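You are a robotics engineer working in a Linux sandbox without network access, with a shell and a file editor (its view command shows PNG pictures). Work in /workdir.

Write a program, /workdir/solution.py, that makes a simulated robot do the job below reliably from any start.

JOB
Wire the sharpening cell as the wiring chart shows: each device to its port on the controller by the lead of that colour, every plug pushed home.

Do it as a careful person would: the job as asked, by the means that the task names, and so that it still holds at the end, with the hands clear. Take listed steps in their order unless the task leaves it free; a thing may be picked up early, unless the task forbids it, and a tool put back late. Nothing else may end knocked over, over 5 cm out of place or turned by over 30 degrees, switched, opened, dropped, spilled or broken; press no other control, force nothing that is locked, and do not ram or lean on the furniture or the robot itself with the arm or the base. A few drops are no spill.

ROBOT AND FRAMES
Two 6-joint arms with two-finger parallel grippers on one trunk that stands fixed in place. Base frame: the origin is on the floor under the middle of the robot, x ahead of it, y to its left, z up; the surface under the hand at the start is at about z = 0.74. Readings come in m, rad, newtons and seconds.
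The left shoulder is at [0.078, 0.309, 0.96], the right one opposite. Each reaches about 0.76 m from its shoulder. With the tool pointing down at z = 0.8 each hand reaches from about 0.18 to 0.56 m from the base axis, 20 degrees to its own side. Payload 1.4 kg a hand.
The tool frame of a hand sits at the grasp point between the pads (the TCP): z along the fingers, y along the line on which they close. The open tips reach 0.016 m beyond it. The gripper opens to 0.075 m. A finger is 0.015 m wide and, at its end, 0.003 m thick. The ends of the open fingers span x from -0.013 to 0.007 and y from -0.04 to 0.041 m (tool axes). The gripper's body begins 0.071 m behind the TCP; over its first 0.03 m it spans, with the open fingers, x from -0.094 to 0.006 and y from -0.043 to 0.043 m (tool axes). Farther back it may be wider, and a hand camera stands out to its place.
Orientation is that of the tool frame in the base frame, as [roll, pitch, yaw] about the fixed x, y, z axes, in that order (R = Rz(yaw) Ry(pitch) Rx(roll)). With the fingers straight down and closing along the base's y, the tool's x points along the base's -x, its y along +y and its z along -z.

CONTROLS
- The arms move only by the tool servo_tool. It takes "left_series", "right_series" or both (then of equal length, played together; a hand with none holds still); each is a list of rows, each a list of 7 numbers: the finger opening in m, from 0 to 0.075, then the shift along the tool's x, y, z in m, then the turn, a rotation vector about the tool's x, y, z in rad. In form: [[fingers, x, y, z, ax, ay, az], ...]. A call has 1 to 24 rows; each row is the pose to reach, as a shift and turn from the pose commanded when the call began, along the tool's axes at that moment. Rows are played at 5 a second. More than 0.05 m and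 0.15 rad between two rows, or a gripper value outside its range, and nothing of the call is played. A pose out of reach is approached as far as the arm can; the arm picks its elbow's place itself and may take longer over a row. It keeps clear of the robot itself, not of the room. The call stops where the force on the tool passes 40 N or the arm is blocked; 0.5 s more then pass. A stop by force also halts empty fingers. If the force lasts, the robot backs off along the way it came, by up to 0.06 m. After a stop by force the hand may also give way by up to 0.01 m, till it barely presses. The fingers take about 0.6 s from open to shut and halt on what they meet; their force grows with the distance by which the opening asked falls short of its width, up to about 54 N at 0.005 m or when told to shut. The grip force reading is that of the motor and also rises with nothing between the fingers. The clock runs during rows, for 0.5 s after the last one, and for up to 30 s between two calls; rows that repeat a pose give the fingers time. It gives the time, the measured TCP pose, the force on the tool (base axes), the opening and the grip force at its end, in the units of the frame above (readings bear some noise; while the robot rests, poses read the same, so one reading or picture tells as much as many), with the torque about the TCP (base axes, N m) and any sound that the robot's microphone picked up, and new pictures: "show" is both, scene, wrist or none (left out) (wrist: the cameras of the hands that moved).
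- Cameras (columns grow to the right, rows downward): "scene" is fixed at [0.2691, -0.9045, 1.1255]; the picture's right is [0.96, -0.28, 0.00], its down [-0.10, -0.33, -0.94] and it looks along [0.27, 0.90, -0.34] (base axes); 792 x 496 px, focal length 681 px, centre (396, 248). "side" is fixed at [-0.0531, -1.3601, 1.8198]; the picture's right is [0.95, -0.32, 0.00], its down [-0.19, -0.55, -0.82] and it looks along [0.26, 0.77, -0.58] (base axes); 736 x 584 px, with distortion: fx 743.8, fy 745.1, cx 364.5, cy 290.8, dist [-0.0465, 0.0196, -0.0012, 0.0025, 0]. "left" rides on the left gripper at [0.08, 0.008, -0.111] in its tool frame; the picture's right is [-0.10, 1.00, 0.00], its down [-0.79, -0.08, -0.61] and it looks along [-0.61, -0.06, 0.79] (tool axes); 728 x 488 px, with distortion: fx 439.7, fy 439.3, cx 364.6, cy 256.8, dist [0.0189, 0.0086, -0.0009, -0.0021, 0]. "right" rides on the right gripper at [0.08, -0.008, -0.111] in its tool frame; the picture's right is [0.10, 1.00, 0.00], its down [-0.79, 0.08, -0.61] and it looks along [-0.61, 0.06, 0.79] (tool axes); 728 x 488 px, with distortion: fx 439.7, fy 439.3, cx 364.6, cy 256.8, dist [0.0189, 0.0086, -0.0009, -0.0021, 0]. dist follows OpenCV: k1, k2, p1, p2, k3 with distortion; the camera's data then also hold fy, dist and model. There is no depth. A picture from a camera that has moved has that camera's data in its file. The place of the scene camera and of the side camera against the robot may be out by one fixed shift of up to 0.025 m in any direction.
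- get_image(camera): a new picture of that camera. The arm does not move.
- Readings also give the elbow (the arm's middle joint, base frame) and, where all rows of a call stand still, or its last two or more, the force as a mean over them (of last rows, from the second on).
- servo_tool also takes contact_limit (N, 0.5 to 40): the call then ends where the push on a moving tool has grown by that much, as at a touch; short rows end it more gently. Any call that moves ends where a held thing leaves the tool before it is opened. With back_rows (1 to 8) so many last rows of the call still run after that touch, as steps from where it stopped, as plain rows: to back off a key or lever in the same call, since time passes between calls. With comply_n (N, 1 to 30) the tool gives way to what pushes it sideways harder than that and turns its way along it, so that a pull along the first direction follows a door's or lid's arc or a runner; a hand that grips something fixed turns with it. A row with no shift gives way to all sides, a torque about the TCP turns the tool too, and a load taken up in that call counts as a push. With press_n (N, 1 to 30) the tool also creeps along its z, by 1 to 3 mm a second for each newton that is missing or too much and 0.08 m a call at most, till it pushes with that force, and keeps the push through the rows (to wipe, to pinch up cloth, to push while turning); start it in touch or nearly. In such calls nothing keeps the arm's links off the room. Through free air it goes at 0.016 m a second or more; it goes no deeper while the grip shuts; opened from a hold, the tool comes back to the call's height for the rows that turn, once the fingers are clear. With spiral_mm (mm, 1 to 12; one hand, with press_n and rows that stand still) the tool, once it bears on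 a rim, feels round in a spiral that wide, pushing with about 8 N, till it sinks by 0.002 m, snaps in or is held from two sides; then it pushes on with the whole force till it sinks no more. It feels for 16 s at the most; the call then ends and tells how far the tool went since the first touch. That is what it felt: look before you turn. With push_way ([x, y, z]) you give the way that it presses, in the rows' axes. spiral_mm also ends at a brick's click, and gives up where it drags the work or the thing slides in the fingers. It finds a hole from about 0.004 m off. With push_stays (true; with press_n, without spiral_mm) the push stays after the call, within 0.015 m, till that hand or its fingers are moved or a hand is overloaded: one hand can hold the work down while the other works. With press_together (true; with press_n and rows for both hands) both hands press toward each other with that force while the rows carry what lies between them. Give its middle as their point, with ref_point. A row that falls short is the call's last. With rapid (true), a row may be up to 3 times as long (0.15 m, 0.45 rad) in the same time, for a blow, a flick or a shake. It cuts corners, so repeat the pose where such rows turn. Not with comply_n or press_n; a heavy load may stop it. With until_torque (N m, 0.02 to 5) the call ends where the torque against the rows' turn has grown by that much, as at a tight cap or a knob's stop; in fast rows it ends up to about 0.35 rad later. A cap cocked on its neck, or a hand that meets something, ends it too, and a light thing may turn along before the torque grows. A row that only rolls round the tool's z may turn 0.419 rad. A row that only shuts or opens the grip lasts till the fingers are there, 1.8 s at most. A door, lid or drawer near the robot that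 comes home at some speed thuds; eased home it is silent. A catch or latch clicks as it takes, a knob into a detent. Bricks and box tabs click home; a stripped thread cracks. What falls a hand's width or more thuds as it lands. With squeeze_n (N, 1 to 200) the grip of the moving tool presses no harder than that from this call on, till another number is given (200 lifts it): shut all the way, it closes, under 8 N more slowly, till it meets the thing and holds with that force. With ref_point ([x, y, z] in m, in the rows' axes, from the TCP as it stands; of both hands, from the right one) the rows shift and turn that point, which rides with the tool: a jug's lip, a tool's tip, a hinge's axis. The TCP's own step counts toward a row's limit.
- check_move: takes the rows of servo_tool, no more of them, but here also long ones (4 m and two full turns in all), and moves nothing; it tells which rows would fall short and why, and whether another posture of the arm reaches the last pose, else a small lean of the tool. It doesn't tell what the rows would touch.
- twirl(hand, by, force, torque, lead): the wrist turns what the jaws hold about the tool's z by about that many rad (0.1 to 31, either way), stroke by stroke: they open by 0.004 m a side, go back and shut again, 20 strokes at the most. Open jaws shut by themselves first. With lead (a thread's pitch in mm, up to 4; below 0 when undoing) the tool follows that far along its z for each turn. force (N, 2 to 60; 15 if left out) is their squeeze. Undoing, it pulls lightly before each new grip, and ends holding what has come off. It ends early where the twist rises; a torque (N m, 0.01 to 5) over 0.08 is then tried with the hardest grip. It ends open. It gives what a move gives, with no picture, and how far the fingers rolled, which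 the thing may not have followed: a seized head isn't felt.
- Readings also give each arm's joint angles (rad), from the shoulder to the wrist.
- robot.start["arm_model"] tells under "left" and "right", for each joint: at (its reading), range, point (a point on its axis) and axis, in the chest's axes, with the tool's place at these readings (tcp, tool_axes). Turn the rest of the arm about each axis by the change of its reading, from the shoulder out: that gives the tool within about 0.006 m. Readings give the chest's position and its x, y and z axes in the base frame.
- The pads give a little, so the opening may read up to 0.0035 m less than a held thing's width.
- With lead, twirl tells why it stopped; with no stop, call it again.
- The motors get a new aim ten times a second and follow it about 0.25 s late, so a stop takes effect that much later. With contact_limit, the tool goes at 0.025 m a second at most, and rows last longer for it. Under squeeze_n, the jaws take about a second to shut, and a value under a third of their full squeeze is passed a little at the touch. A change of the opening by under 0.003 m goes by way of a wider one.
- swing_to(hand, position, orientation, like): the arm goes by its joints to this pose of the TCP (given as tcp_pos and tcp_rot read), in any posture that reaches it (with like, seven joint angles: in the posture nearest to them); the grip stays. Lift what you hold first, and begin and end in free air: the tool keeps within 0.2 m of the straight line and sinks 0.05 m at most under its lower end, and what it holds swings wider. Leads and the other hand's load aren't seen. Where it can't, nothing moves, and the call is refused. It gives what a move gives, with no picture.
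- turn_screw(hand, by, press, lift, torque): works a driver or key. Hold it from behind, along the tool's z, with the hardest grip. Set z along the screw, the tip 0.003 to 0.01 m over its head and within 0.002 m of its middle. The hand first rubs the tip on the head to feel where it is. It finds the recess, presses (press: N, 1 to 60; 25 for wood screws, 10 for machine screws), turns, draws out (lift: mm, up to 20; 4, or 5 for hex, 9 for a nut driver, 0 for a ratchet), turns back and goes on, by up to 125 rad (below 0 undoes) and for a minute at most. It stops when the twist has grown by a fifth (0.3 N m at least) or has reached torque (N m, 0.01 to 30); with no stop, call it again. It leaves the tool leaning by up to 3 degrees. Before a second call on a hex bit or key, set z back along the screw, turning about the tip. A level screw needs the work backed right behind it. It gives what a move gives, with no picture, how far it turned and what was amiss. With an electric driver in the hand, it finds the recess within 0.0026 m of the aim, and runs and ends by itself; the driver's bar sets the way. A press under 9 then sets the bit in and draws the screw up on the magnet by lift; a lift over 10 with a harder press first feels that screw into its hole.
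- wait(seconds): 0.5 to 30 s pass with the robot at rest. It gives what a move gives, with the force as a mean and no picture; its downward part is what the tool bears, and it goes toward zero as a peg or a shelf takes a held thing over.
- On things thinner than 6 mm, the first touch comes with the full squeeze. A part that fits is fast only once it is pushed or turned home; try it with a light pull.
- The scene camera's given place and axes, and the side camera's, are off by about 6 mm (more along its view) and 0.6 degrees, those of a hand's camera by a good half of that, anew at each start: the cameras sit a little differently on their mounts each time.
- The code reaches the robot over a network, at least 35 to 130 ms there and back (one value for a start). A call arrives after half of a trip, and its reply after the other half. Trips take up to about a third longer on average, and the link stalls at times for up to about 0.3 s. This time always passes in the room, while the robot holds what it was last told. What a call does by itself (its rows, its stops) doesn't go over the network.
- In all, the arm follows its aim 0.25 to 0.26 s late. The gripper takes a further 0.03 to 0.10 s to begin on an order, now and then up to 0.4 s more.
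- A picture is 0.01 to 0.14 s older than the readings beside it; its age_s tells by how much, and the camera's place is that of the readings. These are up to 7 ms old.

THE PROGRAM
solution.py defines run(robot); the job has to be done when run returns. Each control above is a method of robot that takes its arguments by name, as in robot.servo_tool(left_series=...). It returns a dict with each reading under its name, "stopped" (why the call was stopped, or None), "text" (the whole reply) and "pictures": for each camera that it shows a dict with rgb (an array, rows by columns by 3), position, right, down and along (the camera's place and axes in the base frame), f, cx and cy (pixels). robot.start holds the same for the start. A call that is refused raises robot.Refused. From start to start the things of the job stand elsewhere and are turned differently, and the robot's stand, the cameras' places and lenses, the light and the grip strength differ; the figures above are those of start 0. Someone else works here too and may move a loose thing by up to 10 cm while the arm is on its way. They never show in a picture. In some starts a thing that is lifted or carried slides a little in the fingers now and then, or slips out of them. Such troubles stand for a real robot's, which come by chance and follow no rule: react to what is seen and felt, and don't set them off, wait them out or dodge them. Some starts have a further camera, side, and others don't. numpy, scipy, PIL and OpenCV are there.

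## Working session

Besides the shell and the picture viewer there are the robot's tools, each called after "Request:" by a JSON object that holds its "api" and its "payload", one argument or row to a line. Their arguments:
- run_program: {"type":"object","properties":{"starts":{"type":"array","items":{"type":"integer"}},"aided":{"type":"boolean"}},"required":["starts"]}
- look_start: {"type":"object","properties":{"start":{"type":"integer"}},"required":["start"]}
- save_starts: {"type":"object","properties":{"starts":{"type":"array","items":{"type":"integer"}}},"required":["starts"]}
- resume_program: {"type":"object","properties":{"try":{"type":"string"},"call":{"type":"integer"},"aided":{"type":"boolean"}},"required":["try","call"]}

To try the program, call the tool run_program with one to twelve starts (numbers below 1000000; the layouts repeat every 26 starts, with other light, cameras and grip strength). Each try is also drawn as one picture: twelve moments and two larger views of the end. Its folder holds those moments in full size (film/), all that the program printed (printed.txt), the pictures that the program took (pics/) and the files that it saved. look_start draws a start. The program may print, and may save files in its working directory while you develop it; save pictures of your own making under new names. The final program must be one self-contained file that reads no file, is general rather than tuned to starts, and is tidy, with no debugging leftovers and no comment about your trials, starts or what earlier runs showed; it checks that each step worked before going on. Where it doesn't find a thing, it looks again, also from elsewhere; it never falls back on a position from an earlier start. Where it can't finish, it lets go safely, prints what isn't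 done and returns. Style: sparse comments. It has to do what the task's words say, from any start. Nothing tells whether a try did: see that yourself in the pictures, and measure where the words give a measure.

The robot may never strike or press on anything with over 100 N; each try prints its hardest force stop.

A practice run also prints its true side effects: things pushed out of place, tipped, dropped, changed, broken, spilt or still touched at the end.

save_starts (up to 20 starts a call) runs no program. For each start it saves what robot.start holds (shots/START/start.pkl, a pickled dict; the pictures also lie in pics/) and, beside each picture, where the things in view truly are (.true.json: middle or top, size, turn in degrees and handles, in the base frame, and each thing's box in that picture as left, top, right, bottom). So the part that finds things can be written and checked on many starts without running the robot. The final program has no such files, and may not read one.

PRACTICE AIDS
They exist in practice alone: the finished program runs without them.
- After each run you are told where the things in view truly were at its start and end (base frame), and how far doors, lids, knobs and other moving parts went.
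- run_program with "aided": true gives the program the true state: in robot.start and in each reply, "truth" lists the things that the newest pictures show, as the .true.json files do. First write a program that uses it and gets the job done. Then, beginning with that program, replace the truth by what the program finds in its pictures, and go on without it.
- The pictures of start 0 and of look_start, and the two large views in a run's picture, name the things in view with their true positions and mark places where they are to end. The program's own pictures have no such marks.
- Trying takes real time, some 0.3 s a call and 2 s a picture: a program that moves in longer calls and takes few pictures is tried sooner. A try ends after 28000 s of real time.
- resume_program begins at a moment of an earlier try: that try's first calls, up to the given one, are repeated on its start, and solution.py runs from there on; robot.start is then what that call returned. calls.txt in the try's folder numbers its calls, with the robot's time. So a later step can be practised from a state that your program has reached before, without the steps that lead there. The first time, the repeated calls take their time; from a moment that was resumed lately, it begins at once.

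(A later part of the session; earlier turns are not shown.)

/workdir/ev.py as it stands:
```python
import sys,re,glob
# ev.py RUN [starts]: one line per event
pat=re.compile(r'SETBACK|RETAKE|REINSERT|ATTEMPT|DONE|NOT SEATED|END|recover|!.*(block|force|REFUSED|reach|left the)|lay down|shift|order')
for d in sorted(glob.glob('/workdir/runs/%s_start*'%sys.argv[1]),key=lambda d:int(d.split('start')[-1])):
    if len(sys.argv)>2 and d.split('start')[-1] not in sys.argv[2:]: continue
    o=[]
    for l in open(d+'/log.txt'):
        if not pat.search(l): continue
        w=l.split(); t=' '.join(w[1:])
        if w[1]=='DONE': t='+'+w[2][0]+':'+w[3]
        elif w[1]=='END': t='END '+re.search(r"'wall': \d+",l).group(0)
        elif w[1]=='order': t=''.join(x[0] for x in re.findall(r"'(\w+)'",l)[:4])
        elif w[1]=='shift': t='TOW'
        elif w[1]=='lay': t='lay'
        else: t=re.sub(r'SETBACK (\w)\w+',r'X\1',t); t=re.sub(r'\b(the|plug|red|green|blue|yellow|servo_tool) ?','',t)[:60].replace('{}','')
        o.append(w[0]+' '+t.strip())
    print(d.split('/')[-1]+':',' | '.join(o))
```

Request:
{"api": "run_program", "payload": {
  "starts": [14,15,16,17,18,19,20,21,22,23,24,25],
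  "aided": true
}}

```text
start 14: the program ran to its end; ended at 1130 s after 806 calls; force stops 0; side effects: none; picture: runs/034_start14/film.png
truly, at the start (base frame, m): blue lead middle [0.713, 0.153, 0.742]; blue plug middle [0.607, 0.219, 0.745], turned -87.0 degrees; blue plug middle [0.614, 0.079, 0.745], turned -87.0 degrees; yellow lead middle [0.711, -0.146, 0.745]; yellow plug middle [0.613, -0.067, 0.746], turned -95.0 degrees; yellow plug middle [0.6, -0.206, 0.746], turned -95.0 degrees; green lead middle [0.671, -0.168, 0.743]; green plug middle [0.556, -0.115, 0.746], turned -81.0 degrees; green plug middle [0.578, -0.253, 0.746], turned -81.0 degrees; red lead middle [0.73, -0.449, 0.743]; red plug middle [0.672, -0.339, 0.746], turned -118.0 degrees; red plug middle [0.606, -0.463, 0.746], turned -118.0 degrees
truly, at the end (base frame, m): blue lead middle [0.441, 0.072, 0.81]; blue plug middle [0.404, -0.025, 0.784], turned -179.0 degrees; blue plug middle [0.405, 0.19, 0.784], turned 0.0 degrees; yellow lead middle [0.446, -0.054, 0.814]; yellow plug middle [0.405, 0.07, 0.782], turned 81.0 degrees; yellow plug middle [0.405, -0.151, 0.782], turned -91.0 degrees; green lead middle [0.453, -0.212, 0.842]; green plug middle [0.405, -0.109, 0.782], turned -21.0 degrees; green plug middle [0.405, -0.33, 0.782], turned -159.0 degrees; red lead middle [0.419, -0.355, 0.82]; red plug middle [0.405, -0.235, 0.784], turned -61.0 degrees; red plug middle [0.405, -0.45, 0.784], turned -89.0 degrees; door lever middle [0.139, 0.522, 1.021], turned to -0.0 degrees (shut 0.0, open 40.0)
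truly, parts that move: door lever turns from 0 (shut) to 40 (open) degrees: -0 at the start, -0 to -0 on the way, -0 at the end
plugged: ['2', '3', 'CAM', 'MOTOR', 'camera', 'lamp', 'relay', 'sensor']

start 15: the program ran to its end; ended at 1589 s after 1099 calls; force stops 0; side effects: none; picture: runs/034_start15/film.png
truly, at the start (base frame, m): blue lead middle [0.713, 0.139, 0.744]; blue plug middle [0.616, 0.217, 0.745], turned -94.0 degrees; blue plug middle [0.606, 0.077, 0.745], turned -94.0 degrees; yellow lead middle [0.625, 0.077, 0.744]; yellow plug middle [0.511, 0.13, 0.746], turned -81.0 degrees; yellow plug middle [0.533, -0.008, 0.746], turned -80.0 degrees; green lead middle [0.622, -0.024, 0.743]; green plug middle [0.537, 0.069, 0.746], turned -104.0 degrees; green plug middle [0.503, -0.067, 0.746], turned -104.0 degrees; red lead middle [0.722, -0.336, 0.743]; red plug middle [0.638, -0.242, 0.746], turned -103.0 degrees; red plug middle [0.606, -0.378, 0.746], turned -103.0 degrees
truly, at the end (base frame, m): blue lead middle [0.347, 0.205, 0.801]; blue plug middle [0.355, 0.075, 0.784], turned -178.0 degrees; blue plug middle [0.355, 0.29, 0.784], turned 0.0 degrees; yellow lead middle [0.394, 0.054, 0.796]; yellow plug middle [0.355, 0.17, 0.782], turned 176.0 degrees; yellow plug middle [0.355, -0.051, 0.782], turned -140.0 degrees; green lead middle [0.372, -0.144, 0.825]; green plug middle [0.355, -0.23, 0.782], turned -131.0 degrees; green plug middle [0.355, -0.009, 0.782], turned -171.0 degrees; red lead middle [0.403, -0.253, 0.821]; red plug middle [0.355, -0.135, 0.784], turned -20.0 degrees; red plug middle [0.355, -0.35, 0.784], turned 0.0 degrees
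truly, parts that move: door lever turns from 0 (shut) to 40 (open) degrees: -0 at the start, -0 to -0 on the way, -0 at the end; socket switch turns from -7 (shut) to 7 (open) degrees: -7 at the start, -7 to -7 on the way, -7 at the end; second socket switch turns from -7 (shut) to 7 (open) degrees: 7 at the start, 7 to 7 on the way, 7 at the end
plugged: ['2', '3', 'CAM', 'MOTOR', 'camera', 'lamp', 'relay', 'sensor']

start 16: the program ran to its end; ended at 1436 s after 972 calls; force stops 0; side effects: none; picture: runs/034_start16/film.png
truly, at the start (base frame, m): blue lead middle [0.667, 0.379, 0.742]; blue plug middle [0.561, 0.444, 0.745], turned -87.0 degrees; blue plug middle [0.568, 0.304, 0.745], turned -87.0 degrees; yellow lead middle [0.652, 0.138, 0.743]; yellow plug middle [0.529, 0.163, 0.746], turned -67.0 degrees; yellow plug middle [0.582, 0.033, 0.746], turned -66.0 degrees; green lead middle [0.659, 0.083, 0.744]; green plug middle [0.535, 0.091, 0.746], turned -61.0 degrees; green plug middle [0.603, -0.031, 0.746], turned -58.0 degrees; red lead middle [0.656, -0.147, 0.743]; red plug middle [0.535, -0.12, 0.746], turned -69.0 degrees; red plug middle [0.587, -0.25, 0.746], turned -69.0 degrees
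truly, at the end (base frame, m): blue lead middle [0.384, 0.246, 0.818]; blue plug middle [0.405, 0.125, 0.784], turned 179.0 degrees; blue plug middle [0.405, 0.339, 0.784], turned 1.0 degrees; yellow lead middle [0.355, 0.12, 0.814]; yellow plug middle [0.405, -0.001, 0.782], turned -36.0 degrees; yellow plug middle [0.405, 0.22, 0.782], turned 91.0 degrees; green lead middle [0.396, -0.069, 0.809]; green plug middle [0.405, 0.041, 0.782], turned -60.0 degrees; green plug middle [0.405, -0.18, 0.782], turned -1.0 degrees; red lead middle [0.422, -0.216, 0.801]; red plug middle [0.404, -0.3, 0.784], turned -180.0 degrees; red plug middle [0.405, -0.085, 0.784], turned -102.0 degrees; door lever middle [0.139, 0.672, 1.021], turned to -0.0 degrees (shut 0.0, open 40.0)
truly, parts that move: door lever turns from 0 (shut) to 40 (open) degrees: -0 at the start, -0 to -0 on the way, -0 at the end
plugged: ['2', '3', 'CAM', 'MOTOR', 'camera', 'lamp', 'relay', 'sensor']

start 17: the program ran to its end; ended at 1346 s after 899 calls; force stops 0; side effects: none; picture: runs/034_start17/film.png
truly, at the start (base frame, m): blue lead middle [0.72, 0.19, 0.742]; blue plug middle [0.666, 0.259, 0.745], turned -123.0 degrees; blue plug middle [0.589, 0.142, 0.745], turned -123.0 degrees; yellow lead middle [0.671, -0.041, 0.743]; yellow plug middle [0.591, 0.065, 0.747], turned -112.0 degrees; yellow plug middle [0.557, -0.069, 0.746], turned -115.0 degrees; green lead middle [0.673, -0.014, 0.744]; green plug middle [0.545, -0.001, 0.746], turned -64.0 degrees; green plug middle [0.608, -0.116, 0.746], turned -66.0 degrees; red lead middle [0.703, -0.305, 0.743]; red plug middle [0.605, -0.23, 0.746], turned -93.0 degrees; red plug middle [0.597, -0.369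, 0.746], turned -93.0 degrees; door lever middle [0.139, 0.572, 1.021], turned to -0.0 degrees (shut 0.0, open 40.0)
truly, at the end (base frame, m): blue lead middle [0.405, 0.14, 0.806]; blue plug middle [0.405, 0.025, 0.784], turned -2.0 degrees; blue plug middle [0.405, 0.24, 0.784], turned 180.0 degrees; yellow lead middle [0.408, -0.008, 0.846]; yellow plug middle [0.405, -0.101, 0.783], turned -46.0 degrees; yellow plug middle [0.405, 0.12, 0.782], turned -111.0 degrees; green lead middle [0.417, -0.15, 0.87]; green plug middle [0.405, -0.059, 0.783], turned -20.0 degrees; green plug middle [0.405, -0.28, 0.782], turned -88.0 degrees; red lead middle [0.452, -0.295, 0.822]; red plug middle [0.405, -0.185, 0.784], turned -41.0 degrees; red plug middle [0.405, -0.4, 0.784], turned -90.0 degrees; door lever middle [0.139, 0.572, 1.021], turned to -0.0 degrees (shut 0.0, open 40.0)
truly, parts that move: door lever turns from 0 (shut) to 40 (open) degrees: -0 at the start, -0 to -0 on the way, -0 at the end
plugged: ['2', '3', 'CAM', 'MOTOR', 'camera', 'lamp', 'relay', 'sensor']

start 18: the program ran to its end; ended at 1107 s after 784 calls; force stops 0; side effects: none; picture: runs/034_start18/film.png
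truly, at the start (base frame, m): blue lead middle [0.647, 0.319, 0.742]; blue plug middle [0.556, 0.403, 0.745], turned -99.0 degrees; blue plug middle [0.535, 0.265, 0.745], turned -99.0 degrees; yellow lead middle [0.705, 0.058, 0.744]; yellow plug middle [0.646, 0.116, 0.746], turned -113.0 degrees; yellow plug middle [0.59, -0.012, 0.746], turned -113.0 degrees; green lead middle [0.68, -0.183, 0.743]; green plug middle [0.634, -0.066, 0.746], turned -125.0 degrees; green plug middle [0.554, -0.18, 0.746], turned -125.0 degrees; red lead middle [0.69, -0.35, 0.743]; red plug middle [0.605, -0.26, 0.746], turned -103.0 degrees; red plug middle [0.574, -0.396, 0.746], turned -103.0 degrees
truly, at the end (base frame, m): blue lead middle [0.442, 0.164, 0.81]; blue plug middle [0.405, 0.29, 0.784], turned 0.0 degrees; blue plug middle [0.405, 0.075, 0.784], turned -179.0 degrees; yellow lead middle [0.384, 0.058, 0.838]; yellow plug middle [0.405, -0.051, 0.782], turned -39.0 degrees; yellow plug middle [0.405, 0.17, 0.782], turned 169.0 degrees; green lead middle [0.361, -0.125, 0.802]; green plug middle [0.405, -0.23, 0.782], turned 90.0 degrees; green plug middle [0.405, -0.009, 0.782], turned -143.0 degrees; red lead middle [0.418, -0.278, 0.809]; red plug middle [0.405, -0.35, 0.784], turned -179.0 degrees; red plug middle [0.405, -0.136, 0.784], turned -110.0 degrees; door lever middle [0.139, 0.622, 1.021], turned to -0.0 degrees (shut 0.0, open 40.0)
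truly, parts that move: door lever turns from 0 (shut) to 40 (open) degrees: -0 at the start, -0 to -0 on the way, -0 at the end
plugged: ['2', '3', 'CAM', 'MOTOR', 'camera', 'lamp', 'relay', 'sensor']

start 19: the program ran to its end; ended at 1047 s after 727 calls; force stops 0; side effects: none; picture: runs/034_start19/film.png
truly, at the start (base frame, m): blue lead middle [0.719, 0.196, 0.743]; blue plug middle [0.635, 0.248, 0.745], turned -100.0 degrees; blue plug middle [0.611, 0.11, 0.745], turned -100.0 degrees; yellow lead middle [0.647, 0.097, 0.744]; yellow plug middle [0.522, 0.113, 0.746], turned -63.0 degrees; yellow plug middle [0.584, -0.013, 0.747], turned -63.0 degrees; green lead middle [0.621, -0.031, 0.743]; green plug middle [0.527, 0.053, 0.746], turned -98.0 degrees; green plug middle [0.507, -0.086, 0.746], turned -98.0 degrees; red lead middle [0.661, -0.324, 0.743]; red plug middle [0.571, -0.238, 0.746], turned -99.0 degrees; red plug middle [0.548, -0.376, 0.746], turned -99.0 degrees
truly, at the end (base frame, m): blue lead middle [0.447, 0.174, 0.829]; blue plug middle [0.404, 0.289, 0.785], turned -180.0 degrees; blue plug middle [0.405, 0.075, 0.784], turned -180.0 degrees; yellow lead middle [0.366, 0.064, 0.825]; yellow plug middle [0.405, 0.17, 0.782], turned -13.0 degrees; yellow plug middle [0.405, -0.051, 0.782], turned -122.0 degrees; green lead middle [0.358, -0.134, 0.824]; green plug middle [0.405, -0.23, 0.782], turned 90.0 degrees; green plug middle [0.405, -0.009, 0.782], turned -141.0 degrees; red lead middle [0.355, -0.259, 0.837]; red plug middle [0.404, -0.35, 0.784], turned 89.0 degrees; red plug middle [0.404, -0.135, 0.784], turned -100.0 degrees; door lever middle [0.139, 0.622, 1.021], turned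 to -0.0 degrees (shut 0.0, open 40.0)
truly, parts that move: door lever turns from 0 (shut) to 40 (open) degrees: -0 at the start, -0 to -0 on the way, -0 at the end
plugged: ['2', '3', 'CAM', 'MOTOR', 'camera', 'lamp', 'relay', 'sensor']

start 20: the program ran to its end; ended at 1064 s after 744 calls; force stops 1, the hardest at 40 N; side effects: none; picture: runs/034_start20/film.png
truly, at the start (base frame, m): blue lead middle [0.689, 0.32, 0.742]; blue plug middle [0.611, 0.417, 0.745], turned -107.0 degrees; blue plug middle [0.57, 0.284, 0.745], turned -107.0 degrees; yellow lead middle [0.694, 0.078, 0.743]; yellow plug middle [0.57, 0.084, 0.746], turned -61.0 degrees; yellow plug middle [0.638, -0.038, 0.746], turned -61.0 degrees; green lead middle [0.708, -0.07, 0.744]; green plug middle [0.599, 0.015, 0.746], turned -67.0 degrees; green plug middle [0.653, -0.114, 0.746], turned -67.0 degrees; red lead middle [0.653, -0.328, 0.743]; red plug middle [0.562, -0.244, 0.746], turned -98.0 degrees; red plug middle [0.542, -0.382, 0.746], turned -98.0 degrees
truly, at the end (base frame, m): blue lead middle [0.428, 0.238, 0.831]; blue plug middle [0.405, 0.125, 0.784], turned -178.0 degrees; blue plug middle [0.405, 0.34, 0.784], turned 0.0 degrees; yellow lead middle [0.4, 0.124, 0.795]; yellow plug middle [0.405, -0.001, 0.782], turned -39.0 degrees; yellow plug middle [0.405, 0.22, 0.782], turned 1.0 degrees; green lead middle [0.423, -0.08, 0.802]; green plug middle [0.405, 0.041, 0.782], turned -11.0 degrees; green plug middle [0.405, -0.18, 0.782], turned -30.0 degrees; red lead middle [0.459, -0.192, 0.832]; red plug middle [0.405, -0.086, 0.788], turned -20.0 degrees; red plug middle [0.405, -0.3, 0.784], turned -180.0 degrees; door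 lever middle [0.139, 0.672, 1.021], turned to -0.0 degrees (shut 0.0, open 40.0)
truly, parts that move: door lever turns from 0 (shut) to 40 (open) degrees: -0 at the start, -0 to -0 on the way, -0 at the end
plugged: ['2', '3', 'CAM', 'MOTOR', 'camera', 'lamp', 'relay', 'sensor']

start 21: the program ran to its end; ended at 1403 s after 1043 calls; force stops 0; side effects: none; picture: runs/034_start21/film.png
truly, at the start (base frame, m): blue lead middle [0.694, 0.392, 0.742]; blue plug middle [0.57, 0.404, 0.745], turned -61.0 degrees; blue plug middle [0.638, 0.281, 0.745], turned -61.0 degrees; yellow lead middle [0.716, 0.105, 0.743]; yellow plug middle [0.629, 0.144, 0.746], turned -85.0 degrees; yellow plug middle [0.641, 0.005, 0.746], turned -85.0 degrees; green lead middle [0.638, -0.012, 0.757]; green plug middle [0.588, 0.099, 0.746], turned -93.0 degrees; green plug middle [0.579, -0.041, 0.746], turned -93.0 degrees; red lead middle [0.691, -0.134, 0.743]; red plug middle [0.574, -0.079, 0.746], turned -75.0 degrees; red plug middle [0.61, -0.214, 0.746], turned -75.0 degrees
truly, at the end (base frame, m): blue lead middle [0.397, 0.26, 0.817]; blue plug middle [0.406, 0.34, 0.784], turned 180.0 degrees; blue plug middle [0.405, 0.127, 0.785], turned 180.0 degrees; yellow lead middle [0.388, 0.106, 0.845]; yellow plug middle [0.405, -0.001, 0.782], turned -46.0 degrees; yellow plug middle [0.405, 0.22, 0.782], turned 81.0 degrees; green lead middle [0.442, -0.078, 0.814]; green plug middle [0.405, 0.041, 0.782], turned -49.0 degrees; green plug middle [0.405, -0.18, 0.782], turned 91.0 degrees; red lead middle [0.457, -0.194, 0.832]; red plug middle [0.405, -0.085, 0.784], turned -9.0 degrees; red plug middle [0.404, -0.3, 0.784], turned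 -90.0 degrees
truly, parts that move: door lever turns from 0 (shut) to 40 (open) degrees: -0 at the start, -0 to -0 on the way, -0 at the end
plugged: ['2', '3', 'CAM', 'MOTOR', 'camera', 'lamp', 'relay', 'sensor']

start 22: the program ran to its end; ended at 1321 s after 879 calls; force stops 2, the hardest at 71 N; side effects: none; picture: runs/034_start22/film.png
truly, at the start (base frame, m): blue lead middle [0.677, 0.4, 0.742]; blue plug middle [0.558, 0.435, 0.745], turned -72.0 degrees; blue plug middle [0.601, 0.302, 0.745], turned -72.0 degrees; yellow lead middle [0.638, 0.211, 0.743]; yellow plug middle [0.532, 0.28, 0.746], turned -89.0 degrees; yellow plug middle [0.533, 0.14, 0.746], turned -89.0 degrees; green lead middle [0.633, -0.049, 0.743]; green plug middle [0.534, 0.029, 0.746], turned -94.0 degrees; green plug middle [0.523, -0.111, 0.746], turned -94.0 degrees; red lead middle [0.656, -0.275, 0.743]; red plug middle [0.56, -0.196, 0.746], turned -95.0 degrees; red plug middle [0.548, -0.336, 0.746], turned -95.0 degrees
truly, at the end (base frame, m): blue lead middle [0.45, 0.224, 0.832]; blue plug middle [0.405, 0.34, 0.784], turned -179.0 degrees; blue plug middle [0.405, 0.125, 0.784], turned -179.0 degrees; yellow lead middle [0.432, 0.104, 0.793]; yellow plug middle [0.405, 0.22, 0.782], turned -100.0 degrees; yellow plug middle [0.405, -0.001, 0.782], turned -60.0 degrees; green lead middle [0.414, -0.072, 0.852]; green plug middle [0.405, 0.041, 0.782], turned -49.0 degrees; green plug middle [0.405, -0.18, 0.782], turned 12.0 degrees; red lead middle [0.399, -0.205, 0.809]; red plug middle [0.405, -0.3, 0.784], turned -89.0 degrees; red plug middle [0.405, -0.085, 0.784], turned -101.0 degrees; door lever middle [0.139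, 0.672, 1.021], turned to -0.0 degrees (shut 0.0, open 40.0)
truly, parts that move: door lever turns from 0 (shut) to 40 (open) degrees: -0 at the start, -0 to -0 on the way, -0 at the end
plugged: ['2', '3', 'CAM', 'MOTOR', 'camera', 'lamp', 'relay', 'sensor']

start 23: the program ran to its end; ended at 1400 s after 1002 calls; force stops 0; side effects: none; picture: runs/034_start23/film.png
truly, at the start (base frame, m): blue lead middle [0.688, 0.207, 0.742]; blue plug middle [0.587, 0.279, 0.745], turned -91.0 degrees; blue plug middle [0.584, 0.139, 0.745], turned -91.0 degrees; yellow lead middle [0.564, -0.114, 0.743]; yellow plug middle [0.462, -0.04, 0.746], turned -92.0 degrees; yellow plug middle [0.457, -0.18, 0.746], turned -92.0 degrees; green lead middle [0.691, -0.059, 0.745]; green plug middle [0.561, -0.023, 0.746], turned -63.0 degrees; green plug middle [0.625, -0.148, 0.746], turned -63.0 degrees; red lead middle [0.642, -0.372, 0.743]; red plug middle [0.531, -0.316, 0.746], turned -82.0 degrees; red plug middle [0.549, -0.455, 0.746], turned -82.0 degrees
truly, at the end (base frame, m): blue lead middle [0.369, 0.12, 0.793]; blue plug middle [0.355, 0.24, 0.784], turned -1.0 degrees; blue plug middle [0.355, 0.025, 0.784], turned 180.0 degrees; yellow lead middle [0.377, 0.028, 0.805]; yellow plug middle [0.355, -0.101, 0.782], turned -49.0 degrees; yellow plug middle [0.355, 0.12, 0.782], turned -21.0 degrees; green lead middle [0.394, -0.168, 0.796]; green plug middle [0.355, -0.059, 0.782], turned -15.0 degrees; green plug middle [0.355, -0.28, 0.782], turned -132.0 degrees; red lead middle [0.401, -0.299, 0.808]; red plug middle [0.355, -0.185, 0.784], turned -41.0 degrees; red plug middle [0.354, -0.4, 0.784], turned -90.0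 degrees; door lever middle [0.089, 0.572, 1.021], turned to -0.0 degrees (shut 0.0, open 40.0)
truly, parts that move: door lever turns from 0 (shut) to 40 (open) degrees: -0 at the start, -0 to -0 on the way, -0 at the end
plugged: ['2', '3', 'CAM', 'MOTOR', 'camera', 'relay', 'sensor']

start 24: the program ran to its end; ended at 1645 s after 1116 calls; force stops 2, the hardest at 47 N; side effects: none; picture: runs/034_start24/film.png
truly, at the start (base frame, m): blue lead middle [0.709, 0.313, 0.742]; blue plug middle [0.617, 0.396, 0.745], turned -98.0 degrees; blue plug middle [0.598, 0.257, 0.745], turned -98.0 degrees; yellow lead middle [0.69, 0.06, 0.744]; yellow plug middle [0.572, 0.068, 0.746], turned -65.0 degrees; yellow plug middle [0.631, -0.059, 0.746], turned -65.0 degrees; green lead middle [0.689, -0.077, 0.743]; green plug middle [0.585, -0.001, 0.746], turned -89.0 degrees; green plug middle [0.587, -0.141, 0.746], turned -89.0 degrees; red lead middle [0.667, -0.204, 0.743]; red plug middle [0.535, -0.181, 0.746], turned -58.0 degrees; red plug middle [0.608, -0.301, 0.746], turned -58.0 degrees
truly, at the end (base frame, m): blue lead middle [0.443, 0.214, 0.809]; blue plug middle [0.406, 0.34, 0.784], turned 1.0 degrees; blue plug middle [0.405, 0.125, 0.784], turned -178.0 degrees; yellow lead middle [0.374, 0.13, 0.811]; yellow plug middle [0.405, 0.22, 0.782], turned 1.0 degrees; yellow plug middle [0.405, -0.001, 0.786], turned 8.0 degrees; green lead middle [0.448, -0.061, 0.813]; green plug middle [0.405, 0.041, 0.782], turned -20.0 degrees; green plug middle [0.405, -0.18, 0.782], turned 91.0 degrees; red lead middle [0.443, -0.21, 0.845]; red plug middle [0.405, -0.3, 0.784], turned 90.0 degrees; red plug middle [0.405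, -0.085, 0.784], turned -102.0 degrees
truly, parts that move: door lever turns from 0 (shut) to 40 (open) degrees: -0 at the start, -0 to -0 on the way, -0 at the end
plugged: ['2', '3', 'CAM', 'MOTOR', 'camera', 'lamp', 'relay', 'sensor']

start 25: the program ran to its end; ended at 1224 s after 812 calls; force stops 0; side effects: none; picture: runs/034_start25/film.png
truly, at the start (base frame, m): blue lead middle [0.692, 0.326, 0.742]; blue plug middle [0.569, 0.342, 0.745], turned -63.0 degrees; blue plug middle [0.633, 0.217, 0.745], turned -63.0 degrees; yellow lead middle [0.689, 0.094, 0.743]; yellow plug middle [0.618, 0.166, 0.746], turned -111.0 degrees; yellow plug middle [0.569, 0.035, 0.746], turned -111.0 degrees; green lead middle [0.651, -0.038, 0.744]; green plug middle [0.616, 0.092, 0.746], turned -124.0 degrees; green plug middle [0.537, -0.024, 0.746], turned -124.0 degrees; red lead middle [0.736, -0.186, 0.744]; red plug middle [0.635, -0.094, 0.746], turned -69.0 degrees; red plug middle [0.686, -0.224, 0.746], turned -69.0 degrees
truly, at the end (base frame, m): blue lead middle [0.452, 0.233, 0.851]; blue plug middle [0.406, 0.34, 0.784], turned 0.0 degrees; blue plug middle [0.406, 0.125, 0.784], turned -178.0 degrees; yellow lead middle [0.426, 0.098, 0.859]; yellow plug middle [0.405, 0.22, 0.782], turned 81.0 degrees; yellow plug middle [0.405, -0.001, 0.782], turned -160.0 degrees; green lead middle [0.447, -0.06, 0.847]; green plug middle [0.405, 0.041, 0.782], turned -59.0 degrees; green plug middle [0.405, -0.18, 0.782], turned 0.0 degrees; red lead middle [0.428, -0.213, 0.799]; red plug middle [0.405, -0.3, 0.784], turned -90.0 degrees; red plug middle [0.405, -0.085, 0.784], turned -109.0 degrees; door lever middle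 [0.139, 0.672, 1.021], turned to -0.0 degrees (shut 0.0, open 40.0)
truly, parts that move: door lever turns from 0 (shut) to 40 (open) degrees: -0 at the start, -0 to -0 on the way, -0 at the end
plugged: ['2', '3', 'CAM', 'MOTOR', 'camera', 'lamp', 'relay', 'sensor']
```

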